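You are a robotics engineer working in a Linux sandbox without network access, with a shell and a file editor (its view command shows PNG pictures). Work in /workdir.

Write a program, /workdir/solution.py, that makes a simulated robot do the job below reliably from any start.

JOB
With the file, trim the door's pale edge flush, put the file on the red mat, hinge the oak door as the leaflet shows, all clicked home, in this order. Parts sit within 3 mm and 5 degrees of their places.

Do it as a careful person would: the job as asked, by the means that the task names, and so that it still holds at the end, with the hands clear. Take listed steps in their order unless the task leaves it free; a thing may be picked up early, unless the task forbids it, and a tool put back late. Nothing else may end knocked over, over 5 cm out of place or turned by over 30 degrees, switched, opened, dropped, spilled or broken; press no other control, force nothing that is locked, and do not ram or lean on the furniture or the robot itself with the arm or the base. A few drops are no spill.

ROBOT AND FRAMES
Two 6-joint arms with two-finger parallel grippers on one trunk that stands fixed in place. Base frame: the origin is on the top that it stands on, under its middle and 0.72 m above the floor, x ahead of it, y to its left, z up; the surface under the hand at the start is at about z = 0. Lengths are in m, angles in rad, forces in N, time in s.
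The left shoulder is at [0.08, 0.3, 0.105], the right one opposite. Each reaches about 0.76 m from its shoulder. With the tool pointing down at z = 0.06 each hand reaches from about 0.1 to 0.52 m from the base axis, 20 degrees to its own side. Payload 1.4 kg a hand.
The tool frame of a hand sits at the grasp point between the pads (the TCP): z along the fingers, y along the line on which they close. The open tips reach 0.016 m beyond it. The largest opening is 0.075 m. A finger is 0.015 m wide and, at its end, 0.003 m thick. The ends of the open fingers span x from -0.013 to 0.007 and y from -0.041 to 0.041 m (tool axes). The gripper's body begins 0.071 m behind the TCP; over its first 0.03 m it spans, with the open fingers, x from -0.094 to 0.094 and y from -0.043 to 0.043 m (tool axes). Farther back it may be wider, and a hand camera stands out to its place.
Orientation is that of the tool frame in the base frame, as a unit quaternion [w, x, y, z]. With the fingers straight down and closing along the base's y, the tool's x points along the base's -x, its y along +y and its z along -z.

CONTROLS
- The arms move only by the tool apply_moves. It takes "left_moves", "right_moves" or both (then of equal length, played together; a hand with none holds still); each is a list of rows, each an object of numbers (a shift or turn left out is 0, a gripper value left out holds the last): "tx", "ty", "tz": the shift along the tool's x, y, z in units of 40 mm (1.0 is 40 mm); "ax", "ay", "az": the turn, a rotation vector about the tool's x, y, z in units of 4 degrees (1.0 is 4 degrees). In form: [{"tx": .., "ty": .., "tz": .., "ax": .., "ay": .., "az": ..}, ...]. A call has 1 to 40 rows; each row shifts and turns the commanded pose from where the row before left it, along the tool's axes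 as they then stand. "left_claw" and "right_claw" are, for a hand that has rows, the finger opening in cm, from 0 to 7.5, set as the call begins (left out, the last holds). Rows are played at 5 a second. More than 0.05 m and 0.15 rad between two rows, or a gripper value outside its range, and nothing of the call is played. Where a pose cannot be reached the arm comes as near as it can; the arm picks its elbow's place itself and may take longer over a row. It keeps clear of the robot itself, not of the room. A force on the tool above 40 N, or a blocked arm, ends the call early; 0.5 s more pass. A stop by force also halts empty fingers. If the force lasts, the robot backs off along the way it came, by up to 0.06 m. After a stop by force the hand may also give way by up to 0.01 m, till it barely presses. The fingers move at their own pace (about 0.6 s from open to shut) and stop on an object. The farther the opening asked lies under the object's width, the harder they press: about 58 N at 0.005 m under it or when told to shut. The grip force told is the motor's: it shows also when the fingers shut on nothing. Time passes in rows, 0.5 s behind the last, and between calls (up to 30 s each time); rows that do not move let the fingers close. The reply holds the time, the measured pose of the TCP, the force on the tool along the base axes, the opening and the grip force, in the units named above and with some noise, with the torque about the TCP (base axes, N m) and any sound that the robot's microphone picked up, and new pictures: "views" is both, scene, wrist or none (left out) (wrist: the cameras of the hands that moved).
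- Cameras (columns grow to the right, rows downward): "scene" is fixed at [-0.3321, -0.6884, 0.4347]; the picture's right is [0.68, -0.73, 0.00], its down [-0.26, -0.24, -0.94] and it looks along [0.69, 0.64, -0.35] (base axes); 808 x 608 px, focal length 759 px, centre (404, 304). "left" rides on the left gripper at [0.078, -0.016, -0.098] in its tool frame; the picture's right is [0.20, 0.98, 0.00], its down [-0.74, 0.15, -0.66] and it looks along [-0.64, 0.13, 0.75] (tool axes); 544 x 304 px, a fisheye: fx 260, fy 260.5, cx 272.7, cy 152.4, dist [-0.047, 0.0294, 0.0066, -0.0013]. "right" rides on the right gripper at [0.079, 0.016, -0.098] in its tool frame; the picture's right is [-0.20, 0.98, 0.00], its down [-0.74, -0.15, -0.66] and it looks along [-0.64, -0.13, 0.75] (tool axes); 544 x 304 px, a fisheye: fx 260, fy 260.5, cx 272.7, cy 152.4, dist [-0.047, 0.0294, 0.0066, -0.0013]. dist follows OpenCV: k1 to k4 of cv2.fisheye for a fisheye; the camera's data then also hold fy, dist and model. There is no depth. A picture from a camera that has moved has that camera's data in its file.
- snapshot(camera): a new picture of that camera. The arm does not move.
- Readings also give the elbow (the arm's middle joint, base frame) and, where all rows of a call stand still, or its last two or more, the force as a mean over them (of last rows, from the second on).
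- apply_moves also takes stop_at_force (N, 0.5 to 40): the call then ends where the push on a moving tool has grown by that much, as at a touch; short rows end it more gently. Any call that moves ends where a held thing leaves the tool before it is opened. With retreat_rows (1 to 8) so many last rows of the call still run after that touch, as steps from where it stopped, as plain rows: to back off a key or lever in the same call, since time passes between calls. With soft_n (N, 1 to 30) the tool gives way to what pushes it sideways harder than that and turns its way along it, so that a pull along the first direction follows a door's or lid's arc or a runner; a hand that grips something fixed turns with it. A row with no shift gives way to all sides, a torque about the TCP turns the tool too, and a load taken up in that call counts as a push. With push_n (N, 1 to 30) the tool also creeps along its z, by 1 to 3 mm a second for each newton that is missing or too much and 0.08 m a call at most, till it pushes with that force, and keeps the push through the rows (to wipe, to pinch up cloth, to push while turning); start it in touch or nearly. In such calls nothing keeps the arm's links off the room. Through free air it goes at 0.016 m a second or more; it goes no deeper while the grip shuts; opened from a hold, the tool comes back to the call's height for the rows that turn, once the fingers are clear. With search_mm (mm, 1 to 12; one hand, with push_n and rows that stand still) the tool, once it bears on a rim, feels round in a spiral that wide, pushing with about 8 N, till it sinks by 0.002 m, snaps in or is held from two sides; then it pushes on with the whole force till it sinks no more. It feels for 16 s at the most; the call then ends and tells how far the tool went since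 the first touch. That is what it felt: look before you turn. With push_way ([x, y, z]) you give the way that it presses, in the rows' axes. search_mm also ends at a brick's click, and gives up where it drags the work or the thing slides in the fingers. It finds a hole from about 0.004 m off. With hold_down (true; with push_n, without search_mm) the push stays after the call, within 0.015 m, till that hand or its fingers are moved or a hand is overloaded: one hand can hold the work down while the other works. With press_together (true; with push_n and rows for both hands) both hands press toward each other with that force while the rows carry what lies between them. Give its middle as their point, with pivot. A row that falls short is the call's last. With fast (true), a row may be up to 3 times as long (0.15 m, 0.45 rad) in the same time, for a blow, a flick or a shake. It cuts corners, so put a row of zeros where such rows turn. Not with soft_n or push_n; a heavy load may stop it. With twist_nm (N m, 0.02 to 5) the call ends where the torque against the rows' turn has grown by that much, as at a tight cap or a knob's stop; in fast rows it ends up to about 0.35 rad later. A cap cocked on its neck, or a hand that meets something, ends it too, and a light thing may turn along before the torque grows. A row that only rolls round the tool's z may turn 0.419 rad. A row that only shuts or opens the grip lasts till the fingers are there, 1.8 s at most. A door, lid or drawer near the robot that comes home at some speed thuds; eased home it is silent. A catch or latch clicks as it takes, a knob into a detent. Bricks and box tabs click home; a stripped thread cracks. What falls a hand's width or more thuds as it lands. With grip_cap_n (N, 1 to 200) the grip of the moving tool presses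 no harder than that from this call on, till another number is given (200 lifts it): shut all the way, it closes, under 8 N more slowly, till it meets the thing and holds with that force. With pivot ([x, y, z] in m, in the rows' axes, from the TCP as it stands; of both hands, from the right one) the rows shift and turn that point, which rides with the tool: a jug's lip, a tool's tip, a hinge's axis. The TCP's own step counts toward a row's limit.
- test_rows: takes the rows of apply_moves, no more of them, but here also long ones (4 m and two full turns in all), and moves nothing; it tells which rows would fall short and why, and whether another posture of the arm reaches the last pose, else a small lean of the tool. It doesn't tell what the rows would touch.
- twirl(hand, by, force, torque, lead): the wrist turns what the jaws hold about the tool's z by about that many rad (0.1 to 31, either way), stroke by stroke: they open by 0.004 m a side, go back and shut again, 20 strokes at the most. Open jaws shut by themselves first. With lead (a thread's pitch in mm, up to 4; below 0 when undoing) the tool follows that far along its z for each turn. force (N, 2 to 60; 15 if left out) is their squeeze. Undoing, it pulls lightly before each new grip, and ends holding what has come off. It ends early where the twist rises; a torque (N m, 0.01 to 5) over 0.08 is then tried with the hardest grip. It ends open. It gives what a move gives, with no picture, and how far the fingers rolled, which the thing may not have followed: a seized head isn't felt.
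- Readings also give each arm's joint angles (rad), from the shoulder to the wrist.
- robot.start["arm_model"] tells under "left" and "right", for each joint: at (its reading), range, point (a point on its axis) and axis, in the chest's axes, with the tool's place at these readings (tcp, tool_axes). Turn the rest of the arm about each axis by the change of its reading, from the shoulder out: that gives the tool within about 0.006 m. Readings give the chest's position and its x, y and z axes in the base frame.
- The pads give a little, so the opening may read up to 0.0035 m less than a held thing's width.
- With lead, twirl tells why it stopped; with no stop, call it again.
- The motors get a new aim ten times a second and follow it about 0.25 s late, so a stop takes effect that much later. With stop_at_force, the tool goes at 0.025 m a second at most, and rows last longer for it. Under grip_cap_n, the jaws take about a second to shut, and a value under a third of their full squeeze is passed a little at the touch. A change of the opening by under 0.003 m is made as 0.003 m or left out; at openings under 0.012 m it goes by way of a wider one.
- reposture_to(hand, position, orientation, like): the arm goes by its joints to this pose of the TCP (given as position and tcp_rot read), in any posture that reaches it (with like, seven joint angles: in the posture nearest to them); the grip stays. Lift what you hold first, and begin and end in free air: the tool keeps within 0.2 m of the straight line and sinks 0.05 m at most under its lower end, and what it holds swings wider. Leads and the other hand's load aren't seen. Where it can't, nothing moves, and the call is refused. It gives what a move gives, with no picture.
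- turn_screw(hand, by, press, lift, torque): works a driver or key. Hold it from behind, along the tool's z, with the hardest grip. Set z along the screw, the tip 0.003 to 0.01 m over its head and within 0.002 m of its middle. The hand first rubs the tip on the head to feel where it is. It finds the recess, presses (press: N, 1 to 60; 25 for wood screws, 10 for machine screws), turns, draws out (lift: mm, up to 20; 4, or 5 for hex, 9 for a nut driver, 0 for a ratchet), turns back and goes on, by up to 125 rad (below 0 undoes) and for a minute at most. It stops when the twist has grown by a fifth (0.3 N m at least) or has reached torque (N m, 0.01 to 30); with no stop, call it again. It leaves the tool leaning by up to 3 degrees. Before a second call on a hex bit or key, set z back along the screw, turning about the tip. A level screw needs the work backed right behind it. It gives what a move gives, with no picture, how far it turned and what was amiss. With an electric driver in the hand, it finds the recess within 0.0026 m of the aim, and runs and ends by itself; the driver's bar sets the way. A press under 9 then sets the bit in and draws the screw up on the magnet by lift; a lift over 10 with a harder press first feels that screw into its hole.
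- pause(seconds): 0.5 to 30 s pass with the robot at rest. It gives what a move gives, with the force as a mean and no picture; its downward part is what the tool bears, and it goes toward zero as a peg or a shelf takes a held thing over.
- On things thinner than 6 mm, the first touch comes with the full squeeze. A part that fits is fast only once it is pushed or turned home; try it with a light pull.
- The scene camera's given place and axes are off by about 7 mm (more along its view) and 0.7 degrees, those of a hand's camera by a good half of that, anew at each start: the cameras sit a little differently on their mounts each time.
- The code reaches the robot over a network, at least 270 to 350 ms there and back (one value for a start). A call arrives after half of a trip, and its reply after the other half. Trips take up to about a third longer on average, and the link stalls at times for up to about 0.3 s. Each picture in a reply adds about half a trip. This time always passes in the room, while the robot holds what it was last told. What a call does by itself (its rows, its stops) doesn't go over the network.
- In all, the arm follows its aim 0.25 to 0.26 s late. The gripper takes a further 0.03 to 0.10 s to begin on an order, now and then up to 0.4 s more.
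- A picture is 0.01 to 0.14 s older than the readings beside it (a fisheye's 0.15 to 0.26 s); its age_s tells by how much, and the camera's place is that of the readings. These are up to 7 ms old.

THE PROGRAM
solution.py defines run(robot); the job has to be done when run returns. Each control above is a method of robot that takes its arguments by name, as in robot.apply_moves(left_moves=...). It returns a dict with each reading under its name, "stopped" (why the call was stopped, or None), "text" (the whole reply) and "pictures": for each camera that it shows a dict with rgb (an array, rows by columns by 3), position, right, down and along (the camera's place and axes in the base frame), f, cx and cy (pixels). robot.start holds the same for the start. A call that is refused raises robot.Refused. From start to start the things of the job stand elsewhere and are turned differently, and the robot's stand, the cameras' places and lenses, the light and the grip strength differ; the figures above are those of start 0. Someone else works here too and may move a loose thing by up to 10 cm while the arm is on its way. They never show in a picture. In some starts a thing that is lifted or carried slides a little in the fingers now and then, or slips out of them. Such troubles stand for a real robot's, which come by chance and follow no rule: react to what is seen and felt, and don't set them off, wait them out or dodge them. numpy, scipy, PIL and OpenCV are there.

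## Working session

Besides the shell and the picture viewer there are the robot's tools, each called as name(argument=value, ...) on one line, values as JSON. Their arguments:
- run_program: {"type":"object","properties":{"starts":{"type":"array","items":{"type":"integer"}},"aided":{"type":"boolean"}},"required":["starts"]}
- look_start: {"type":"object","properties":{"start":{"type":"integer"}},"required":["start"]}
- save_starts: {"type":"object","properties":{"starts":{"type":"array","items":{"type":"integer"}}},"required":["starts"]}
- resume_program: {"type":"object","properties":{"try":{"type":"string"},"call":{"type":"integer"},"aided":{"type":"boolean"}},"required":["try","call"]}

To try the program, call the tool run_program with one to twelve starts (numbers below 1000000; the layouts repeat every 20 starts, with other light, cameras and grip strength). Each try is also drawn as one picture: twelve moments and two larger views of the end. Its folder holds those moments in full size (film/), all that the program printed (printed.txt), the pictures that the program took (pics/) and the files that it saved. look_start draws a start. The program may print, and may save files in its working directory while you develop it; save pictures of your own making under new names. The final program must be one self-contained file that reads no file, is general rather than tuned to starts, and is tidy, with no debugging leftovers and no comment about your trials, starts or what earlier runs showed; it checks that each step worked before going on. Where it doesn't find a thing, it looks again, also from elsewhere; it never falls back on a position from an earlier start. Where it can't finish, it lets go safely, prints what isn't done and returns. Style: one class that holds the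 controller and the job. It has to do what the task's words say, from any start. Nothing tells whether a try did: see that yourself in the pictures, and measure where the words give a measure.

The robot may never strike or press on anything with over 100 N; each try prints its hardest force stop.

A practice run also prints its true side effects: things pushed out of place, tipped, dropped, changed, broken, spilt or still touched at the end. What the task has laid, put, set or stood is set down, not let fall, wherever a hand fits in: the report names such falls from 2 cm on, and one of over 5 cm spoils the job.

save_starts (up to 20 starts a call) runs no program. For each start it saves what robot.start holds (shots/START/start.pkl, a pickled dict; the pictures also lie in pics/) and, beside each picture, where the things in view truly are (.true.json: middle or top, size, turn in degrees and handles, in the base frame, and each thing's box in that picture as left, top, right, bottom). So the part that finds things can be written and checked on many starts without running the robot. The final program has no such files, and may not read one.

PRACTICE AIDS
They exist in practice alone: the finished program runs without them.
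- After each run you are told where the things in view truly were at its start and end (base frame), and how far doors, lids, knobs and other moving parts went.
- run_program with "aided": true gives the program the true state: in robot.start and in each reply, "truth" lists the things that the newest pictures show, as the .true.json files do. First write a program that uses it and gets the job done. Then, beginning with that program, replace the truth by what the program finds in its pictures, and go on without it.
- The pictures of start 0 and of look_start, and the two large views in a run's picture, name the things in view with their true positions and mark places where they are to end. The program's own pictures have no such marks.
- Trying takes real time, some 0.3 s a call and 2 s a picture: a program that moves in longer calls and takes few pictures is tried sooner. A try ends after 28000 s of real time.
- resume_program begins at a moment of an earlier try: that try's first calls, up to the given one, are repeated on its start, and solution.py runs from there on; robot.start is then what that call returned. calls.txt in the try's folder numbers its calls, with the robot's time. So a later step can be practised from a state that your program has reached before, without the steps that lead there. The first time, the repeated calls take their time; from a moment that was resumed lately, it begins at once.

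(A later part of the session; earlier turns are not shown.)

run_program(starts=[300,301,302,304,305,306,310,311,312,313,315,318], aided=true)

```text
start 300: the program ran to its end; ended at 1451 s after 369 calls; force stops 1, the hardest at 40 N; side effects: none; picture: runs/043_start300/film.png
truly, at the start (base frame, m): file middle [0.319, -0.325, 0.028], turned 30.0 degrees; small oak door middle [0.269, -0.02, 0.041], turned -90.0 degrees; red mat top [0.319, -0.325, 0.021], turned -90.0 degrees; cup hinge middle [0.225, 0.215, 0.023], turned -90.0 degrees; cup hinge middle [0.225, 0.315, 0.023], turned -90.0 degrees; expanding pin middle [0.319, 0.19, 0.017], turned -90.0 degrees; expanding pin middle [0.319, 0.235, 0.017], turned -90.0 degrees; arm cover middle [0.394, 0.215, 0.019], turned -90.0 degrees; expanding pin middle [0.293, 0.443, 0.011], turned -4.0 degrees; expanding pin middle [0.233, 0.477, 0.006], turned 176.0 degrees; arm cover middle [0.394, 0.265, 0.019], turned -90.0 degrees; hinge leaflet middle [0.594, -0.245, 0.133], turned -90.0 degrees; press leaflet middle [0.594, 0.205, 0.133], turned -90.0 degrees; door job board middle [0.319, -0.02, 0.021], turned -90.0 degrees; rough pine batten middle [0.81, -0.382, 0.014], turned 90.0 degrees
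truly, at the end (base frame, m): file middle [0.321, -0.321, 0.028], turned 30.0 degrees; small oak door middle [0.268, -0.019, 0.041], turned -90.0 degrees; red mat top [0.319, -0.325, 0.021], turned -90.0 degrees; cup hinge middle [0.371, -0.105, 0.055], turned -90.0 degrees; cup hinge middle [0.371, 0.066, 0.055], turned -90.0 degrees; expanding pin middle [0.336, -0.128, 0.052], turned -128.0 degrees; expanding pin middle [0.336, -0.08, 0.052], turned -131.0 degrees; arm cover middle [0.386, 0.066, 0.073], turned -90.0 degrees; expanding pin middle [0.336, 0.09, 0.052], turned -21.0 degrees; expanding pin middle [0.336, 0.042, 0.052], turned -1.0 degrees; arm cover middle [0.386, -0.105, 0.073], turned -89.0 degrees; hinge leaflet middle [0.594, -0.245, 0.133], turned -90.0 degrees; press leaflet middle [0.594, 0.205, 0.133], turned -90.0 degrees; door job board middle [0.319, -0.02, 0.021], turned -90.0 degrees
The edge is flush, the file is on the mat and the door is hinged.
RESULT None
 end call 369 real 1793 wait 1342 cpu 164

start 301: the program ran to its end; ended at 1218 s after 309 calls; force stops 0; side effects: none; picture: runs/043_start301/film.png
truly, at the start (base frame, m): file middle [0.319, -0.325, 0.028], turned 30.0 degrees; small oak door middle [0.269, -0.02, 0.041], turned -90.0 degrees; red mat top [0.319, -0.325, 0.021], turned -90.0 degrees; cup hinge middle [0.225, 0.215, 0.023], turned -90.0 degrees; cup hinge middle [0.225, 0.315, 0.023], turned -90.0 degrees; expanding pin middle [0.133, 0.229, 0.011], turned -127.0 degrees; expanding pin middle [0.319, 0.235, 0.017], turned -90.0 degrees; arm cover middle [0.394, 0.215, 0.019], turned -90.0 degrees; expanding pin middle [0.319, 0.28, 0.017], turned -90.0 degrees; expanding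 pin middle [0.319, 0.325, 0.017], turned -90.0 degrees; arm cover middle [0.394, 0.265, 0.019], turned -90.0 degrees; hinge leaflet middle [0.594, -0.245, 0.133], turned -90.0 degrees; press leaflet middle [0.594, 0.205, 0.133], turned -90.0 degrees; door job board middle [0.319, -0.02, 0.021], turned -90.0 degrees; rough pine batten middle [0.81, -0.382, 0.014], turned 90.0 degrees
truly, at the end (base frame, m): file middle [0.32, -0.323, 0.028], turned 30.0 degrees; small oak door middle [0.269, -0.02, 0.041], turned -90.0 degrees; red mat top [0.319, -0.325, 0.021], turned -90.0 degrees; cup hinge middle [0.372, -0.105, 0.056], turned -89.0 degrees; cup hinge middle [0.372, 0.064, 0.055], turned -90.0 degrees; expanding pin middle [0.337, 0.089, 0.052], turned -128.0 degrees; expanding pin middle [0.337, -0.129, 0.052], turned -135.0 degrees; arm cover middle [0.387, 0.064, 0.072], turned -90.0 degrees; expanding pin middle [0.337, -0.081, 0.052], turned -144.0 degrees; expanding pin middle [0.337, 0.041, 0.053], turned -151.0 degrees; arm cover middle [0.386, -0.105, 0.074], turned -90.0 degrees; hinge leaflet middle [0.594, -0.245, 0.133], turned -90.0 degrees; press leaflet middle [0.594, 0.205, 0.133], turned -90.0 degrees; door job board middle [0.319, -0.02, 0.021], turned -90.0 degrees
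The edge is flush, the file is on the mat and the door is hinged.
RESULT None
 end call 309 real 1600 wait 1181 cpu 163

start 302: the program ran to its end; ended at 1109 s after 308 calls; force stops 0; side effects: none; picture: runs/043_start302/film.png
truly, at the start (base frame, m): file middle [0.369, -0.225, 0.028], turned 30.0 degrees; small oak door middle [0.319, 0.08, 0.041], turned -90.0 degrees; red mat top [0.369, -0.225, 0.021], turned -90.0 degrees; cup hinge middle [0.275, 0.315, 0.023], turned -90.0 degrees; cup hinge middle [0.275, 0.415, 0.023], turned -90.0 degrees; expanding pin middle [0.369, 0.523, 0.011], turned -108.0 degrees; expanding pin middle [0.369, 0.335, 0.017], turned -90.0 degrees; arm cover middle [0.444, 0.315, 0.019], turned -90.0 degrees; expanding pin middle [0.183, 0.47, 0.011], turned 4.0 degrees; expanding pin middle [0.369, 0.425, 0.017], turned -90.0 degrees; arm cover middle [0.444, 0.365, 0.019], turned -90.0 degrees; press leaflet middle [0.644, 0.305, 0.133], turned -90.0 degrees; door job board middle [0.369, 0.08, 0.021], turned -90.0 degrees; hinge leaflet middle [0.644, -0.145, 0.133], turned -90.0 degrees
truly, at the end (base frame, m): file middle [0.371, -0.224, 0.028], turned 30.0 degrees; small oak door middle [0.32, 0.081, 0.041], turned -90.0 degrees; red mat top [0.369, -0.225, 0.021], turned -90.0 degrees; cup hinge middle [0.423, 0.165, 0.055], turned -90.0 degrees; cup hinge middle [0.423, -0.004, 0.055], turned -89.0 degrees; expanding pin middle [0.388, -0.028, 0.052], turned 104.0 degrees; expanding pin middle [0.388, 0.02, 0.052], turned -148.0 degrees; arm cover middle [0.437, 0.165, 0.073], turned -90.0 degrees; expanding pin middle [0.388, 0.19, 0.052], turned -12.0 degrees; expanding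 pin middle [0.388, 0.142, 0.052], turned -167.0 degrees; arm cover middle [0.438, -0.004, 0.073], turned -90.0 degrees; press leaflet middle [0.644, 0.305, 0.133], turned -90.0 degrees; door job board middle [0.369, 0.08, 0.021], turned -90.0 degrees
The edge is flush, the file is on the mat and the door is hinged.
RESULT None
 end call 308 real 1523 wait 1162 cpu 107

start 304: the program ran to its end; ended at 1438 s after 369 calls; force stops 0; side effects: none; picture: runs/043_start304/film.png
truly, at the start (base frame, m): file middle [0.369, -0.275, 0.028], turned 30.0 degrees; small oak door middle [0.319, 0.03, 0.041], turned -90.0 degrees; red mat top [0.369, -0.275, 0.021], turned -90.0 degrees; cup hinge middle [0.275, 0.265, 0.023], turned -90.0 degrees; cup hinge middle [0.275, 0.365, 0.023], turned -90.0 degrees; expanding pin middle [0.369, 0.24, 0.017], turned -90.0 degrees; expanding pin middle [0.259, 0.508, 0.006], turned 177.0 degrees; arm cover middle [0.444, 0.265, 0.019], turned -90.0 degrees; expanding pin middle [0.181, 0.47, 0.011], turned -90.0 degrees; expanding pin middle [0.136, 0.253, 0.006], turned 108.0 degrees; arm cover middle [0.444, 0.315, 0.019], turned -90.0 degrees; press leaflet middle [0.644, 0.255, 0.133], turned -90.0 degrees; hinge leaflet middle [0.644, -0.195, 0.133], turned -90.0 degrees; door job board middle [0.369, 0.03, 0.021], turned -90.0 degrees
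truly, at the end (base frame, m): file middle [0.364, -0.277, 0.028], turned 29.0 degrees; small oak door middle [0.32, 0.03, 0.041], turned -90.0 degrees; red mat top [0.369, -0.275, 0.021], turned -90.0 degrees; cup hinge middle [0.423, -0.054, 0.056], turned -89.0 degrees; cup hinge middle [0.423, 0.115, 0.055], turned -90.0 degrees; expanding pin middle [0.388, -0.079, 0.052], turned -133.0 degrees; expanding pin middle [0.388, 0.091, 0.052], turned -92.0 degrees; arm cover middle [0.437, 0.115, 0.073], turned -90.0 degrees; expanding pin middle [0.388, -0.031, 0.052], turned -140.0 degrees; expanding pin middle [0.388, 0.139, 0.053], turned 31.0 degrees; arm cover middle [0.437, -0.053, 0.073], turned -90.0 degrees; press leaflet middle [0.644, 0.255, 0.133], turned -90.0 degrees; hinge leaflet middle [0.644, -0.195, 0.133], turned -90.0 degrees; door job board middle [0.369, 0.03, 0.021], turned -90.0 degrees
The edge is flush, the file is on the mat and the door is hinged.
RESULT None
 end call 369 real 1741 wait 1320 cpu 172

start 305: the program ran to its end; ended at 1203 s after 303 calls; force stops 0; side effects: none; picture: runs/043_start305/film.png
truly, at the start (base frame, m): file middle [0.369, -0.225, 0.028], turned 30.0 degrees; small oak door middle [0.319, 0.08, 0.041], turned -90.0 degrees; red mat top [0.369, -0.225, 0.021], turned -90.0 degrees; cup hinge middle [0.275, 0.315, 0.023], turned -90.0 degrees; cup hinge middle [0.192, 0.442, 0.02], turned -135.0 degrees; expanding pin middle [0.369, 0.29, 0.017], turned -90.0 degrees; expanding pin middle [0.145, 0.236, 0.006], turned -98.0 degrees; arm cover middle [0.444, 0.315, 0.019], turned -90.0 degrees; expanding pin middle [0.369, 0.38, 0.017], turned -90.0 degrees; expanding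 pin middle [0.29, 0.523, 0.011], turned 70.0 degrees; arm cover middle [0.444, 0.365, 0.019], turned -90.0 degrees; press leaflet middle [0.644, 0.305, 0.133], turned -90.0 degrees; door job board middle [0.369, 0.08, 0.021], turned -90.0 degrees; hinge leaflet middle [0.644, -0.145, 0.133], turned -90.0 degrees
truly, at the end (base frame, m): file middle [0.373, -0.224, 0.028], turned 30.0 degrees; small oak door middle [0.319, 0.08, 0.041], turned -90.0 degrees; red mat top [0.369, -0.225, 0.021], turned -90.0 degrees; cup hinge middle [0.423, -0.003, 0.055], turned -89.0 degrees; cup hinge middle [0.422, 0.166, 0.055], turned -90.0 degrees; expanding pin middle [0.387, 0.02, 0.052], turned -139.0 degrees; expanding pin middle [0.387, 0.19, 0.052], turned -152.0 degrees; arm cover middle [0.436, 0.166, 0.073], turned -91.0 degrees; expanding pin middle [0.387, 0.142, 0.052], turned -160.0 degrees; expanding pin middle [0.387, -0.028, 0.053], turned -74.0 degrees; arm cover middle [0.437, -0.003, 0.073], turned -90.0 degrees; press leaflet middle [0.644, 0.305, 0.133], turned -90.0 degrees; door job board middle [0.369, 0.08, 0.021], turned -90.0 degrees
The edge is flush, the file is on the mat and the door is hinged.
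RESULT None
 end call 303 real 1629 wait 1211 cpu 131

start 306: the program ran to its end; ended at 1080 s after 267 calls; force stops 0; side effects: none; picture: runs/043_start306/film.png
truly, at the start (base frame, m): file middle [0.369, -0.275, 0.028], turned 30.0 degrees; small oak door middle [0.319, 0.03, 0.041], turned -90.0 degrees; red mat top [0.369, -0.275, 0.021], turned -90.0 degrees; cup hinge middle [0.275, 0.265, 0.023], turned -90.0 degrees; cup hinge middle [0.275, 0.365, 0.023], turned -90.0 degrees; expanding pin middle [0.369, 0.24, 0.017], turned -90.0 degrees; expanding pin middle [0.369, 0.285, 0.017], turned -90.0 degrees; arm cover middle [0.444, 0.265, 0.019], turned -90.0 degrees; expanding pin middle [0.369, 0.33, 0.017], turned -90.0 degrees; expanding pin middle [0.369, 0.375, 0.017], turned -90.0 degrees; arm cover middle [0.444, 0.315, 0.019], turned -90.0 degrees; press leaflet middle [0.644, 0.255, 0.133], turned -90.0 degrees; hinge leaflet middle [0.644, -0.195, 0.133], turned -90.0 degrees; door job board middle [0.369, 0.03, 0.021], turned -90.0 degrees
truly, at the end (base frame, m): file middle [0.37, -0.274, 0.028], turned 30.0 degrees; small oak door middle [0.319, 0.03, 0.041], turned -90.0 degrees; red mat top [0.369, -0.275, 0.021], turned -90.0 degrees; cup hinge middle [0.422, -0.054, 0.055], turned -90.0 degrees; cup hinge middle [0.422, 0.115, 0.055], turned -90.0 degrees; expanding pin middle [0.387, -0.079, 0.052], turned -140.0 degrees; expanding pin middle [0.387, -0.031, 0.052], turned -135.0 degrees; arm cover middle [0.436, -0.054, 0.073], turned -90.0 degrees; expanding pin middle [0.387, 0.091, 0.052], turned -149.0 degrees; expanding pin middle [0.387, 0.139, 0.052], turned -127.0 degrees; arm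 cover middle [0.437, 0.115, 0.073], turned -90.0 degrees; press leaflet middle [0.644, 0.255, 0.133], turned -90.0 degrees; hinge leaflet middle [0.644, -0.195, 0.133], turned -90.0 degrees; door job board middle [0.369, 0.03, 0.021], turned -90.0 degrees
The edge is flush, the file is on the mat and the door is hinged.
RESULT None
 end call 267 real 1540 wait 1129 cpu 132

start 310: the program ran to its end; ended at 971 s after 245 calls; force stops 0; side effects: none; picture: runs/043_start310/film.png
truly, at the start (base frame, m): file middle [0.369, -0.175, 0.028], turned 30.0 degrees; small oak door middle [0.319, 0.13, 0.041], turned -90.0 degrees; red mat top [0.369, -0.175, 0.021], turned -90.0 degrees; cup hinge middle [0.275, 0.365, 0.023], turned -90.0 degrees; cup hinge middle [0.325, 0.555, 0.02], turned -159.0 degrees; expanding pin middle [0.184, 0.066, 0.011], turned 33.0 degrees; expanding pin middle [0.369, 0.385, 0.017], turned -90.0 degrees; arm cover middle [0.18, 0.38, 0.011], turned -89.0 degrees; expanding pin middle [0.178, 0.348, 0.006], turned 83.0 degrees; expanding pin middle [0.257, 0.476, 0.017], turned 138.0 degrees; arm cover middle [0.178, 0.441, 0.011], turned 84.0 degrees; hinge leaflet middle [0.644, -0.095, 0.133], turned -90.0 degrees; door job board middle [0.369, 0.13, 0.021], turned -90.0 degrees
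truly, at the end (base frame, m): file middle [0.351, -0.186, 0.028], turned 30.0 degrees; small oak door middle [0.319, 0.13, 0.041], turned -90.0 degrees; red mat top [0.369, -0.175, 0.021], turned -90.0 degrees; cup hinge middle [0.275, 0.365, 0.023], turned -90.0 degrees; cup hinge middle [0.324, 0.558, 0.019], turned -161.0 degrees; expanding pin middle [0.184, 0.066, 0.011], turned 33.0 degrees; expanding pin middle [0.369, 0.385, 0.017], turned -90.0 degrees; arm cover middle [0.179, 0.38, 0.011], turned -90.0 degrees; expanding pin middle [0.178, 0.348, 0.006], turned 83.0 degrees; door job board middle [0.369, 0.13, 0.021], turned -90.0 degrees; press leaflet middle [0.644, 0.355, 0.133], turned -90.0 degrees
Not done: the edge is not flush all along, so the door is not hinged.
RESULT None
 end call 245 real 1306 wait 858 cpu 169

start 311: the program ran to its end; ended at 1236 s after 334 calls; force stops 0; side effects: none; picture: runs/043_start311/film.png
truly, at the start (base frame, m): file middle [0.369, -0.375, 0.028], turned 30.0 degrees; small oak door middle [0.319, -0.07, 0.041], turned -90.0 degrees; red mat top [0.369, -0.375, 0.021], turned -90.0 degrees; cup hinge middle [0.275, 0.165, 0.023], turned -90.0 degrees; cup hinge middle [0.275, 0.265, 0.023], turned -90.0 degrees; expanding pin middle [0.139, 0.227, 0.006], turned -86.0 degrees; expanding pin middle [0.369, 0.185, 0.017], turned -90.0 degrees; arm cover middle [0.444, 0.165, 0.019], turned -90.0 degrees; expanding pin middle [0.369, 0.23, 0.017], turned -90.0 degrees; expanding pin middle [0.369, 0.275, 0.017], turned -90.0 degrees; arm cover middle [0.444, 0.215, 0.019], turned -90.0 degrees; hinge leaflet middle [0.644, -0.295, 0.133], turned -90.0 degrees; door job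 board middle [0.369, -0.07, 0.021], turned -90.0 degrees; press leaflet middle [0.644, 0.155, 0.133], turned -90.0 degrees
truly, at the end (base frame, m): file middle [0.368, -0.374, 0.028], turned 30.0 degrees; small oak door middle [0.318, -0.07, 0.041], turned -90.0 degrees; red mat top [0.369, -0.375, 0.021], turned -90.0 degrees; cup hinge middle [0.421, -0.155, 0.055], turned -90.0 degrees; cup hinge middle [0.422, 0.015, 0.056], turned -90.0 degrees; expanding pin middle [0.387, 0.039, 0.052], turned 152.0 degrees; expanding pin middle [0.386, -0.179, 0.052], turned -115.0 degrees; arm cover middle [0.436, -0.155, 0.073], turned 91.0 degrees; expanding pin middle [0.387, -0.009, 0.052], turned -143.0 degrees; expanding pin middle [0.386, -0.131, 0.052], turned -144.0 degrees; arm cover middle [0.436, 0.015, 0.073], turned -90.0 degrees; door job board middle [0.369, -0.07, 0.021], turned -90.0 degrees; hinge leaflet middle [0.644, -0.295, 0.133], turned -90.0 degrees
The edge is flush, the file is on the mat and the door is hinged.
RESULT None
 end call 334 real 1645 wait 1235 cpu 123

start 312: the program ran to its end; ended at 1279 s after 317 calls; force stops 0; side effects: none; picture: runs/043_start312/film.png
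truly, at the start (base frame, m): file middle [0.369, -0.325, 0.028], turned 30.0 degrees; small oak door middle [0.319, -0.02, 0.041], turned -90.0 degrees; red mat top [0.369, -0.325, 0.021], turned -90.0 degrees; cup hinge middle [0.275, 0.215, 0.023], turned -90.0 degrees; cup hinge middle [0.36, 0.414, 0.02], turned 130.0 degrees; expanding pin middle [0.369, 0.19, 0.017], turned -90.0 degrees; expanding pin middle [0.241, 0.316, 0.017], turned 24.0 degrees; arm cover middle [0.444, 0.215, 0.019], turned -90.0 degrees; expanding pin middle [0.265, 0.42, 0.011], turned -96.0 degrees; expanding pin middle [0.369, 0.325, 0.017], turned -90.0 degrees; arm cover middle [0.444, 0.265, 0.019], turned -90.0 degrees; hinge leaflet middle [0.644, -0.245, 0.133], turned -90.0 degrees; press leaflet middle [0.644, 0.205, 0.133], turned -90.0 degrees; door job board middle [0.369, -0.02, 0.021], turned -90.0 degrees
truly, at the end (base frame, m): file middle [0.373, -0.323, 0.028], turned 30.0 degrees; small oak door middle [0.32, -0.02, 0.041], turned -90.0 degrees; red mat top [0.369, -0.325, 0.021], turned -90.0 degrees; cup hinge middle [0.423, -0.104, 0.055], turned -90.0 degrees; cup hinge middle [0.423, 0.066, 0.055], turned -90.0 degrees; expanding pin middle [0.388, -0.081, 0.052], turned -108.0 degrees; expanding pin middle [0.387, 0.041, 0.052], turned -56.0 degrees; arm cover middle [0.437, 0.066, 0.073], turned -90.0 degrees; expanding pin middle [0.387, 0.09, 0.052], turned 146.0 degrees; expanding pin middle [0.388, -0.128, 0.052], turned -159.0 degrees; arm cover middle [0.437, -0.104, 0.073], turned -90.0 degrees; hinge leaflet middle [0.644, -0.245, 0.133], turned -90.0 degrees; press leaflet middle [0.644, 0.205, 0.133], turned -90.0 degrees; door job board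 middle [0.369, -0.02, 0.021], turned -90.0 degrees
The edge is flush, the file is on the mat and the door is hinged.
RESULT None
 end call 317 real 1670 wait 1237 cpu 144

start 313: the program ran to its end; ended at 1361 s after 369 calls; force stops 0; side effects: none; picture: runs/043_start313/film.png
truly, at the start (base frame, m): file middle [0.369, -0.325, 0.028], turned 30.0 degrees; small oak door middle [0.319, -0.02, 0.041], turned -90.0 degrees; red mat top [0.369, -0.325, 0.021], turned -90.0 degrees; cup hinge middle [0.275, 0.215, 0.023], turned -90.0 degrees; cup hinge middle [0.275, 0.315, 0.023], turned -90.0 degrees; expanding pin middle [0.191, 0.204, 0.017], turned 166.0 degrees; expanding pin middle [0.369, 0.235, 0.017], turned -90.0 degrees; arm cover middle [0.444, 0.215, 0.019], turned -90.0 degrees; expanding pin middle [0.371, 0.468, 0.006], turned -8.0 degrees; expanding pin middle [0.309, 0.42, 0.011], turned 6.0 degrees; arm cover middle [0.444, 0.265, 0.019], turned -90.0 degrees; hinge leaflet middle [0.644, -0.245, 0.133], turned -90.0 degrees; press leaflet middle [0.644, 0.205, 0.133], turned -90.0 degrees; door job board middle [0.369, -0.02, 0.021], turned -90.0 degrees
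truly, at the end (base frame, m): file middle [0.374, -0.324, 0.028], turned 30.0 degrees; small oak door middle [0.32, -0.019, 0.041], turned -90.0 degrees; red mat top [0.369, -0.325, 0.021], turned -90.0 degrees; cup hinge middle [0.423, -0.104, 0.055], turned -90.0 degrees; cup hinge middle [0.423, 0.065, 0.056], turned -89.0 degrees; expanding pin middle [0.388, 0.089, 0.052], turned 142.0 degrees; expanding pin middle [0.388, -0.129, 0.052], turned -142.0 degrees; arm cover middle [0.437, -0.105, 0.073], turned -89.0 degrees; expanding pin middle [0.388, 0.041, 0.052], turned 110.0 degrees; expanding pin middle [0.388, -0.081, 0.053], turned -20.0 degrees; arm cover middle [0.437, 0.066, 0.073], turned -89.0 degrees; hinge leaflet middle [0.644, -0.245, 0.133], turned -90.0 degrees; press leaflet middle [0.644, 0.205, 0.133], turned -90.0 degrees; door job board middle [0.369, -0.02, 0.021], turned -90.0 degrees
The edge is flush, the file is on the mat and the door is hinged.
RESULT None
 end call 369 real 1719 wait 1305 cpu 139

start 315: the program ran to its end; ended at 1649 s after 452 calls; force stops 0; side effects: none; picture: runs/043_start315/film.png
truly, at the start (base frame, m): file middle [0.369, -0.275, 0.028], turned 30.0 degrees; small oak door middle [0.319, 0.03, 0.041], turned -90.0 degrees; red mat top [0.369, -0.275, 0.021], turned -90.0 degrees; cup hinge middle [0.275, 0.265, 0.023], turned -90.0 degrees; cup hinge middle [0.275, 0.365, 0.023], turned -90.0 degrees; expanding pin middle [0.369, 0.24, 0.017], turned -90.0 degrees; expanding pin middle [0.369, 0.285, 0.017], turned -90.0 degrees; arm cover middle [0.444, 0.265, 0.019], turned -90.0 degrees; expanding pin middle [0.305, 0.518, 0.006], turned -164.0 degrees; expanding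 pin middle [0.125, 0.395, 0.006], turned -91.0 degrees; arm cover middle [0.444, 0.315, 0.019], turned -90.0 degrees; press leaflet middle [0.644, 0.255, 0.133], turned -90.0 degrees; hinge leaflet middle [0.644, -0.195, 0.133], turned -90.0 degrees; door job board middle [0.369, 0.03, 0.021], turned -90.0 degrees
truly, at the end (base frame, m): file middle [0.37, -0.276, 0.028], turned 30.0 degrees; small oak door middle [0.32, 0.031, 0.041], turned -90.0 degrees; red mat top [0.369, -0.275, 0.021], turned -90.0 degrees; cup hinge middle [0.423, -0.054, 0.055], turned -90.0 degrees; cup hinge middle [0.423, 0.116, 0.055], turned -90.0 degrees; expanding pin middle [0.388, -0.078, 0.052], turned -141.0 degrees; expanding pin middle [0.388, -0.03, 0.052], turned -122.0 degrees; arm cover middle [0.437, -0.054, 0.073], turned -90.0 degrees; expanding pin middle [0.388, 0.092, 0.052], turned -130.0 degrees; expanding pin middle [0.388, 0.14, 0.052], turned -13.0 degrees; arm cover middle [0.437, 0.116, 0.073], turned -90.0 degrees; press leaflet middle [0.644, 0.255, 0.133], turned -90.0 degrees; hinge leaflet middle [0.644, -0.195, 0.133], turned -90.0 degrees; door job board middle [0.369, 0.03, 0.021], turned -90.0 degrees
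The edge is flush, the file is on the mat and the door is hinged.
RESULT None
 end call 452 real 1937 wait 1487 cpu 178

start 318: the program ran to its end; ended at 1178 s after 304 calls; force stops 0; side effects: none; picture: runs/043_start318/film.png
truly, at the start (base frame, m): file middle [0.369, -0.325, 0.028], turned 30.0 degrees; small oak door middle [0.319, -0.02, 0.041], turned -90.0 degrees; red mat top [0.369, -0.325, 0.021], turned -90.0 degrees; cup hinge middle [0.275, 0.215, 0.023], turned -90.0 degrees; cup hinge middle [0.275, 0.315, 0.023], turned -90.0 degrees; expanding pin middle [0.369, 0.19, 0.017], turned -90.0 degrees; expanding pin middle [0.369, 0.235, 0.017], turned -90.0 degrees; arm cover middle [0.444, 0.215, 0.019], turned -90.0 degrees; expanding pin middle [0.369, 0.28, 0.017], turned -90.0 degrees; expanding pin middle [0.355, 0.426, 0.006], turned 177.0 degrees; arm cover middle [0.444, 0.265, 0.019], turned -90.0 degrees; hinge leaflet middle [0.645, -0.271, 0.133], turned -90.0 degrees; press leaflet middle [0.644, 0.205, 0.133], turned -90.0 degrees; door job board middle [0.369, -0.02, 0.021], turned -90.0 degrees
truly, at the end (base frame, m): file middle [0.372, -0.322, 0.028], turned 30.0 degrees; small oak door middle [0.319, -0.019, 0.041], turned -90.0 degrees; red mat top [0.369, -0.325, 0.021], turned -90.0 degrees; cup hinge middle [0.422, -0.104, 0.055], turned -90.0 degrees; cup hinge middle [0.422, 0.066, 0.055], turned -90.0 degrees; expanding pin middle [0.387, -0.08, 0.052], turned -117.0 degrees; expanding pin middle [0.387, -0.128, 0.052], turned -129.0 degrees; arm cover middle [0.436, 0.066, 0.073], turned -90.0 degrees; expanding pin middle [0.387, 0.042, 0.052], turned -141.0 degrees; expanding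 pin middle [0.387, 0.09, 0.052], turned 139.0 degrees; arm cover middle [0.437, -0.104, 0.073], turned -90.0 degrees; hinge leaflet middle [0.645, -0.271, 0.133], turned -90.0 degrees; door job board middle [0.369, -0.02, 0.021], turned -90.0 degrees; press leaflet middle [0.644, 0.205, 0.133], turned -90.0 degrees
The edge is flush, the file is on the mat and the door is hinged.
RESULT None
 end call 304 real 1602 wait 1188 cpu 135
```

```bash
cd /workdir; cp -r dev/src dev/src_043; cut -c1-220 runs/043_start310/trace.txt | head -300; cat runs/043_start310/printed.txt | tail -20
```

```text
13 v10 examine file [20, -292, 28] t2 h29 share 0.75 err [-47.6, -24.7, 3.2] t1 y30.0
22 v18 examine hinge [-53, 448, 16] t22 h-71 share 0.21 err [1.1, -0.0, -0.4] t23 y-159.0
24 v20 examine hinge [-119, 235, 18] t0 h0 share 0.33 err [-0.1, -0.3, 0.1] t0 y-90.0
26 v22 examine pin [-192, 218, 6] t90 h174 share 0.57 err [-0.0, -0.4, 0.2] t91 y83.0
28 v24 examine pin [-111, 346, 17] t0 h-54 share 0.32 err [0.6, -0.4, -0.9] t0 y138.0
30 v26 examine pin [-184, -64, 11] t0 h-63 share 0.38 err [0.7, -0.3, -0.8] t0 y33.0
32 v28 examine pin [0, 255, 18] t0 h149 share 0.29 err [-0.2, -0.1, -0.2] t0 y-90.0
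34 v30 examine cover [-190, 310, 10] t29 h172 share 0.31 err [1.2, -0.7, -0.7] t29 y84.0
36 v32 examine cover [-189, 250, 11] t32 h-179 share 0.26 err [-0.1, -0.4, 0.4] t31 y-89.0
checkpoint trim call 36 real 519 wait 177 cpu 81
38 v33 hover file [15, -290, 28] t2 h32 share 0.00 err [-51.2, -25.6, 3.2] t1 y30.0 moved [-5.1, 1.7, 0.0, 0.0, -0.0, 2.2]
40 v35 examine file [20, -292, 29] t2 h30 share 0.52 err [-47.4, -26.9, 2.9] t1 y30.0
41 v36 hover file [20, -294, 29] t2 h30 share -0.03 err [-47.2, -27.9, 2.9] t1 y30.0 moved [0.4, -1.3, 0.0, 0.0, 0.0, -0.3]
46  shut miss [1.4, -0.7, 0.7, -0.1, -0.3, -0.1] w 0.022
47    stretch [-0.15 -0.1 ] 47.5 1.485
48    creep 13.0
49    creep 13.0
50    creep 11.0
51    creep 11.0
58 v42 examine file [-1, -307, 29] t2 h30 share 0.52 err [-46.7, -27.6, 2.9] t1 y30.0
59 v43 hover file [-2, -305, 29] t2 h31 share -0.03 err [-46.9, -27.5, 2.9] t1 y30.0 moved [-1.4, 2.0, 0.0, -0.0, 0.0, 1.7]
61 v45 examine file [-2, -305, 29] t2 h29 share 0.58 err [-48.2, -25.0, 2.9] t1 y30.0
62 v46 hover file [-7, -303, 29] t2 h31 share 0.01 err [-52.1, -25.3, 2.9] t1 y30.0 moved [-5.1, 2.0, 0.0, 0.0, -0.0, 1.9]
67  shut miss [1.1, -0.5, 0.7, 0.2, -0.3, -0.2] w 0.0224
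68    stretch [-0.15 -0.1 ] 47.5 1.491
69    creep 13.0
70    creep 13.0
71    creep 11.0
72    creep 11.0
79 v52 examine file [0, -308, 29] t2 h30 share 0.52 err [-46.0, -27.9, 2.9] t1 y30.0
80 v53 hover file [-2, -305, 29] t2 h32 share -0.02 err [-46.0, -27.9, 2.9] t1 y30.0 moved [-1.7, 2.8, 0.0, -0.0, 0.0, 2.4]
82 v55 examine file [-2, -307, 29] t2 h29 share 0.58 err [-48.2, -25.4, 2.9] t1 y30.0
83 v56 hover file [-6, -306, 29] t2 h30 share -0.01 err [-51.8, -25.8, 2.9] t1 y30.0 moved [-4.4, 1.1, 0.0, 0.0, 0.0, 1.3]
88  shut miss [0.5, 1.1, 1.0, 0.3, -0.3, 0.1] w 0.0224
89    stretch [-0.15 -0.1 ] 47.5 1.497
90    creep 25.0
91    look v58 agree 0.57 twist [-0.1, -0.7, 0.1]
91    creep 16.0
92    creep 12.0
93    creep 11.0
100 v62 examine file [-1, -306, 29] t2 h30 share 0.52 err [-45.7, -27.9, 2.9] t1 y30.0
101 v63 hover file [-3, -304, 29] t2 h32 share -0.02 err [-46.0, -28.0, 2.9] t1 y30.0 moved [-1.8, 2.4, 0.0, 0.0, -0.0, 2.2]
103 v65 examine file [-1, -306, 29] t2 h31 share 0.52 err [-45.3, -29.0, 2.9] t1 y30.0
104 v66 hover file [-2, -304, 29] t2 h31 share -0.03 err [-46.1, -27.4, 2.9] t1 y30.0 moved [-0.8, 1.6, 0.0, 0.0, 0.0, 0.0]
109  shut miss [0.6, 1.2, 0.8, 0.2, -0.3, 0.8] w 0.0224
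110    stretch [-0.15 -0.1 ] 42.5 1.514
111    creep 13.0
112    creep 11.0
113    creep 11.0
114    creep 12.0
121 v72 examine file [1, -309, 29] t2 h29 share 0.52 err [-46.5, -27.7, 2.9] t1 y29.0
122 v73 hover file [-1, -308, 29] t2 h31 share -0.02 err [-47.2, -28.2, 2.9] t1 y29.0 moved [-1.6, 1.1, -0.0, -0.0, 0.0, 1.3]
124 v75 examine file [0, -308, 29] t2 h30 share 0.51 err [-46.0, -28.7, 2.9] t1 y29.0
125 v76 hover file [0, -307, 29] t2 h30 share -0.00 err [-46.6, -27.3, 2.9] t1 y29.0 moved [-0.4, 1.2, 0.0, 0.0, -0.0, -0.2]
130  shut miss [2.4, 0.8, 0.6, 0.2, -0.5, 0.3] w 0.0224
131    stretch [-0.15 -0.1 ] 32.5 1.552
132    creep 25.0
133    creep 16.0
134    creep 16.0
135    creep 16.0
136    creep 15.0
143 v83 examine file [1, -305, 29] t2 h30 share 0.52 err [-45.4, -27.4, 2.9] t1 y30.0
144 v84 hover file [-1, -303, 29] t2 h32 share -0.00 err [-45.7, -27.4, 2.9] t1 y30.0 moved [-2.0, 2.8, 0.0, -0.0, -0.0, 2.4]
146 v86 examine file [-1, -304, 29] t2 h29 share 0.58 err [-48.0, -25.4, 2.9] t1 y30.0
147 v87 hover file [0, -305, 29] t2 h30 share -0.02 err [-46.6, -27.0, 2.9] t1 y30.0 moved [0.6, -0.2, 0.0, 0.0, 0.0, 1.2]
152  shut miss [0.7, 0.1, 0.7, 0.1, -0.1, -0.0] w 0.0224
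153    stretch [-0.15 -0.1 ] 47.5 1.285
154    creep 28.0
155    look v89 agree 0.58 twist [-0.2, -0.6, -0.1]
155    creep 15.0
156    creep 15.0
157    creep 15.0
164 v93 examine file [1, -307, 29] t2 h30 share 0.52 err [-46.0, -27.9, 2.9] t1 y30.0
165 v94 hover file [-1, -307, 29] t2 h30 share -0.00 err [-47.5, -27.5, 2.9] t1 y30.0 moved [-1.5, 0.4, 0.0, 0.0, -0.0, 0.0]
167 v96 examine file [-1, -305, 29] t2 h29 share 0.58 err [-47.6, -25.2, 2.9] t1 y30.0
168 v97 hover file [0, -306, 29] t2 h30 share -0.03 err [-46.1, -27.3, 2.9] t1 y30.0 moved [0.8, -0.8, 0.0, -0.0, -0.0, 1.1]
173  shut miss [3.4, 1.0, 0.6, -0.0, -0.9, -0.1] w 0.0224
174    stretch [-0.15 -0.1 ] 2.5 2.675
175    creep 24.0
176    creep 17.0
177    look v100 agree 0.56 twist [-0.2, 0.2, 0.2]
177    creep 17.0
188 v105 examine file [-141, -139, 54] t13 h-6 share 0.20 err [-76.3, 9.1, -17.5] t1 y3.0
195 v111 examine file [-145, -143, 54] t13 h16 share 0.46 err [-77.6, -23.8, -17.5] t1 y3.0
197 v112 hover file [-130, -148, 54] t13 h5 share 0.03 err [-65.8, -14.8, -17.5] t1 y3.0 moved [14.5, -5.8, 0.0, 0.0, -0.0, -11.4]
199 v114 examine file [-118, -136, 53] t0 h3 share 0.45 err [-56.3, 0.5, -1.3] t1 y3.0
200 v115 hover file [-117, -136, 53] t0 h3 share -0.04 err [-54.7, 0.4, -1.3] t1 y3.0 moved [1.6, -0.1, 0.0, 0.0, 0.0, -0.0]
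202 v117 examine file [-118, -137, 51] t0 h5 share 0.44 err [-56.0, -3.8, -2.9] t1 y3.0
203 v118 hover file [-117, -139, 51] t0 h3 share -0.05 err [-54.7, -3.8, -2.9] t1 y3.0 moved [1.4, -1.9, 0.0, 0.0, -0.0, -1.4]
205 v120 examine file [-118, -139, 53] t0 h5 share 0.45 err [-55.7, -5.0, -1.3] t1 y4.0
206 v121 hover file [-114, -138, 53] t0 h5 share -0.01 err [-52.2, -4.4, -1.3] t1 y4.0 moved [3.5, 1.1, 0.0, 0.0, 0.0, 0.4]
211  shut miss [-0.4, -1.7, -0.1, -0.3, 0.1, 0.0] w 0.0228
212    stretch [-0.15 -0.1 ] 47.5 1.754
213    creep 16.0
214    creep 16.0
215    creep 8.0
216    creep 8.0
223 v127 examine file [1, -303, 29] t2 h31 share 0.52 err [-45.7, -28.8, 2.9] t1 y31.0
224 v128 hover file [0, -303, 29] t2 h30 share 0.01 err [-47.5, -27.9, 2.9] t1 y31.0 moved [-1.2, -0.0, 0.0, 0.0, 0.0, -0.7]
226 v130 examine file [-1, -301, 29] t2 h30 share 0.59 err [-48.5, -26.0, 2.9] t1 y31.0
227 v131 hover file [-1, -301, 29] t2 h32 share -0.02 err [-47.0, -28.0, 2.9] t1 y31.0 moved [0.0, 0.4, 0.0, 0.0, -0.0, 2.1]
232  shut miss [1.8, 0.6, 0.6, 0.3, -0.4, 0.1] w 0.0224
233    stretch [-0.15 -0.1 ] 42.5 1.287
234    creep 17.0
235    creep 19.0
236    creep 16.0
237    creep 21.0
238    creep 15.0
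RESULT None
end call 245 real 1306 wait 858 cpu 169
Not done: the edge is not flush all along, so the door is not hinged.
RESULT None
 end call 245 real 1306 wait 858 cpu 169
```

```bash
cd /workdir; wc -l dev/src/*; cat dev/src/80_job.py
```

```text
   102 dev/src/00_head.py
   105 dev/src/10_geometry.py
   163 dev/src/20_pictures.py
   392 dev/src/30_shapes.py
   133 dev/src/40_arms.py
    95 dev/src/45_moves.py
   182 dev/src/47_room.py
   135 dev/src/50_sight.py
   166 dev/src/60_parts.py
   361 dev/src/70_handling.py
   226 dev/src/80_job.py
  2060 total
    # ------------------------------------------------------------------ the job

    def put_aside(self, hand):
        """Leaves what the hand holds on the nearest free place; looks for it if it has slipped out."""
        part, spot = self.arms[hand].held, self.tool(hand)[:3, 3]
        if part is None:
            return
        frames = np.array([part.pose] + self.resting_poses(part)[0])
        costs = self.pose_costs(hand, frames @ inverse(part.in_hand), part.width + FINGER_ROOM[part.shape.name], self.room())
        costs += 10 * length(frames[:, :3, 3] - spot) + 2 * length(twist_between(self.held_pose(hand), frames)[:, 3:])
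        for frame in frames[np.argsort(costs)[:3]]:
            if self.holds(hand) and self.leave(hand, frame):
                return
        if self.holds(hand):
            gap = gap_under(self.ground(), apply(self.held_pose(hand), part.shape.outline))
            self.move(hand, shifted(self.tool(hand), -max(gap, 0) * EZ), step=0.008)
        spot = self.tool(hand)[:3, 3]
        self.let_go(hand)
        self.find_again(part, spot)

    def leave(self, hand, frame):
        in_cup = self.arms[hand].held.shape.name == "hinge" and frame[2, 3] > DOOR_TOP - 0.003
        return self.insert(hand, frame) if in_cup else self.put_down(hand, frame)

    def reach_for(self, part, seat):
        """Plans a thing's way to seat and brings the hand over it; returns the plan, or None if no grip can be reached."""
        height = np.clip(part.pose[2, 3] - seat[2, 3], 0.003, 0.008)
        for _ in range(5):
            if part.in_hole:
                part.pose = seat
                plan = self.plan(part, seat, False)
                part.pose = shifted(plan.target, height * EZ)
            else:
                plan = self.best_plan(part, seat)
                part.pose = part.pose @ plan.twin
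            self.note("plan", part, plan)
            if not np.isfinite(plan.cost) or self.reach(plan.hand, part, plan.grip):
                return plan if np.isfinite(plan.cost) else None
        return None

    def advance(self, part, seat):
        """Takes a loose thing one stage on its way to seat, and leaves the hand empty; tells whether it is there."""
        if part.misses > 5:
            self.forget(part)
            self.find([part.shape.name], left_out=[apply(part.pose, part.shape.middle)])
            return False
        if not part.sharp and not self.examine(part):
            self.find_again(part, part.pose[:3, 3])
            return False
        offset = part.pose[:3, 3] - seat[:3, 3]
        part.in_hole |= part.shape.name in PUSHES and length(offset[:2]) < 0.003 and offset[2] < 0.009 and part.pose[2, 2] > 0.985
        if part.in_hole and (self.clicked or part.pushes >= 4 and offset[2] < 0.002):
            if not self.clicked:
                print(f"A {part.shape.name} sits flush and goes no deeper, but it was not heard to click.")
            part.pose, part.seated = seat, True
            return True
        plan = None if part.misses == 3 and not part.in_hole else self.reach_for(part, seat)
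        if plan is None:
            if part.shape.name != "file" and not part.in_hole:
                self.sweep(part)
            part.sharp, part.misses = False, part.misses + 1
            return False
        done = self.pick(plan.hand, part, plan.grip)
        part.misses = 0 if done else part.misses + 1
        if done and plan.final and part.shape.name != "file":
            part.seated = done = self.insert(plan.hand, plan.target)
        elif done:
            done = self.leave(plan.hand, plan.target)
        self.put_aside(plan.hand)
        return done and plan.final

    def hinge_door(self):
        """Fits hinges, pins and covers in the leaflet's order; returns what is not done."""
        seats = [Record(name=name, pose=pose(np.add((CUP_X, y, DOOR_TOP), offset)), part=None, tries=0)
                 for name, offsets in SEATS.items() for y in (-CUP_Y, CUP_Y) for offset in offsets]
        last = None
        while True:
            empty = [seat for seat in seats if not any(
                part.seated and length(part.pose[:3, 3] - seat.pose[:3, 3]) < 0.005 for part in self.known(seat.name))]
            if not empty:
                return None
            seat = min((seat for seat in empty if seat.name == empty[0].name), key=lambda seat: seat.tries // 8)
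            if all(part.seated for part in self.known(seat.name)):
                self.find([seat.name])
            loose = [part for part in self.known(seat.name) if not part.seated]
            if not loose or seat.tries >= 16:
                return f"not every {seat.name} is fitted, and the steps after that are left"
            if not any(part is seat.part for part in loose):
                seat.part = min(loose, key=lambda part: self.plan(part, seat.pose, False).cost)
            self.clicked, last, seat.tries = self.clicked and seat is last, seat, seat.tries + 1
            self.advance(seat.part, seat.pose)

    def proud_places(self):
        """Where along the door's edge the pale band still stands over the top, or could not be seen."""
        ys = np.arange(-0.144, 0.145, 0.002)
        ridges, distances = np.ones(len(ys)), np.full(len(ys), 0.26)
        for y, swerve in ((-0.1, 10), (0, 20), (0.1, 25), (-0.12, -10), (0.12, -10), (-0.05, 30), (0.05, -20)):
            if (distances[np.abs(ys - y) < 0.05] >= 0.26).any():
                for view in self.views_of(np.array([EDGE_X, y, DOOR_TOP]), (swerve,), 0.18, True):
                    ridge, seen = ridge_heights(view, ys)
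                    distance = length(np.stack(np.broadcast_arrays(EDGE_X, ys, DOOR_TOP), 1) - view.frame[:3, 3])
                    nearer = seen & (distance < distances)
                    ridges[nearer], distances[nearer] = ridge[nearer], distance[nearer]
        self.note("ridges", ridges)
        return ys[np.convolve(ridges > 0.13, np.ones(9), "same") >= 7]

    def stroke_costs(self, in_hand, ends, room):
        """For strokes between the ends at each of several yaws: their cost, and the file's poses at the ends."""
        yaws, short, ys = combinations(np.arange(-27.5, 76, 5), (0, 0.01, 0.02, 0.03), ends)
        frames = shifted(filing_pose(ys, yaws), -np.outer(short, EY))
        costs = self.pose_costs("right", frames @ inverse(in_hand), 0.025, room) + 300 * short
        costs += np.abs(yaws - 45) / 80 + (np.clip(yaws - 52, 0, None) / 15) ** 2
        handle = self.shapes["file"].outline[self.shapes["file"].outline[:, 0] < FILE_GRIP - 0.02]
        costs[gap_under(room[2], apply(frames, handle)) < 0.002] = np.inf
        return costs.reshape(-1, len(ends)).sum(1), frames.reshape(-1, len(ends), 4, 4)

    def filing_grip(self, file, stretches):
        """The grip, from the handle's side, that suits both the file as it lies and the strokes; None if none does."""
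        grips, room = file.shape.grips, self.room(file)
        costs = self.grip_costs("right", file.shape, file.pose[None], room, 0)[0][0]
        usable = np.flatnonzero(np.isfinite(costs) & (grips.frames[:, 0, 0] < 0) & (abs(grips.frames[:, 0, 2] - 0.4) < 0.15))
        totals = [costs[grip] + sum(min(self.stroke_costs(inverse(grips.frames[grip]), ends, room)[0].min(), 50)
                                    for ends in stretches) + 30 * abs(grips.frames[grip, 0, 2] - 0.42) for grip in usable]
        return usable[np.argmin(totals)] if totals else None

    def file_stretch(self, ends):
        """Draws the held file to and fro over a stretch of the edge; tells whether the grip was still fit for it."""
        file = self.arms["right"].held
        costs, frames = self.stroke_costs(file.in_hand, ends, self.room())
        first, last = frames[costs.argmin()]
        self.note("stretch", ends, heading(first), costs.min())
        if not np.isfinite(costs.min()) or self.hover("right", shifted(first, 0.015 * EZ)) is None:
            return self.holds("right")
        if abs(file.creep) > 8:
            return False
        shares, pulls = np.array([(0, 1 / 3, 2 / 3, 1, 1, 1, 2 / 3, 1 / 3, 0, 0), (1, 1, 1, 1, 0.7, -1, -1, -1, -1, -0.7)])
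        contact, stroke = apply(file.in_hand, filing_contact(heading(first))), last[:3, 3] - first[:3, 3]
        start, pull, sound = first @ inverse(file.in_hand), 2.6, True
        self.move("right", start, step=0.008)
        for trips in [1, 1, 1] + [3] * round(0.24 / length(stroke)):
            tools = shifted(start, np.outer(np.tile(shares, trips), stroke))
            forces = np.outer(np.tile(pulls, trips), pull * EY) + (0.6, 0, -6.5)
            sound = self.press("right", contact, tools, forces) and self.holds("right")
            miss = self.held_pose("right")[:3, 3] - first[:3, 3]
            self.note("stroked", first, pull)
            if not sound or abs(miss[2]) > 0.007:
                self.shunned.append(("right", start))
                sound = False
                break
            start, pull = shifted(start, -0.6 * miss[0] * EX), np.clip(pull + 100 * miss[1], 1.5, 4)
        if self.holds("right"):
            self.move("right", shifted(self.tool("right"), 0.012 * EZ), step=0.01)
        return sound

    def find_file(self):
        """The file, where it was just seen; None if it is nowhere."""
        for _ in range(3):
            self.find(["file"])
            for file in self.known("file"):
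                if file.sharp or self.examine(file):
                    return file
                self.find_again(file, file.pose[:3, 3])
        return None

    def trim_edge(self):
        """Files the edge flush; returns what is not done."""
        bounds = np.linspace(-DOOR_HALF[1], DOOR_HALF[1], 7)
        todo = stretches = [(first - 0.005, last + 0.005) for first, last in zip(bounds, bounds[1:])]
        for _ in range(20):
            file = self.find_file()
            if file is None:
                return "the file was not found"
            grip = self.filing_grip(file, todo)
            if grip is None:
                self.advance(file, self.file_place)
            elif self.reach("right", file, grip) and self.pick("right", file, grip):
                while todo and self.file_stretch(todo[0]):
                    todo = todo[1:]
                self.put_down("right", self.file_place)
            self.put_aside("right")
            if not todo:
                places = self.proud_places()
                todo = [ends for ends in stretches if ((places > ends[0] + 0.004) & (places < ends[1] - 0.004)).any()]
            if not todo:
                return None
        return "the edge is not flush all along"

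    def put_file_back(self):
        """Makes sure that the file lies on the mat; returns what is not done."""
        for _ in range(8):
            for file in self.known("file"):
                file.sharp = False
            file = self.find_file()
            if file is None:
                return "the file was not found again"
            if (np.abs(twist_between(self.file_place, file.pose)) < (0.022, 0.028, 0.006, 0.2, 0.06, 0.2)).all():
                return None
            self.advance(file, self.file_place)
        return "the file is not on the mat"

    def do_job(self):
        """Returns what is not done, or None."""
        if not self.get_bearings():
            return "the job board was not found"
        self.find(["file"])
        self.search(list(HOLDERS), NEAR_SPOTS, (0,), [])
        trouble = self.trim_edge() or self.put_file_back()
        if trouble:
            return trouble + ", so the door is not hinged"
        self.find(list(HOLDERS))
        return self.hinge_door() or self.put_file_back()

    def run(self):
        try:
            trouble = self.do_job()
        except self.robot.Refused as refusal:
            trouble = f"the robot refused a move ({refusal})"
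        for hand in sorted(HANDS, key=lambda hand: self.arms[hand].parked):
            self.put_aside(hand)
            if self.arms[hand].sighted:
                self.park(hand)
        print(f"Not done: {trouble}." if trouble else "The edge is flush, the file is on the mat and the door is hinged.")


def run(robot):
    DoorJob(robot).run()
```

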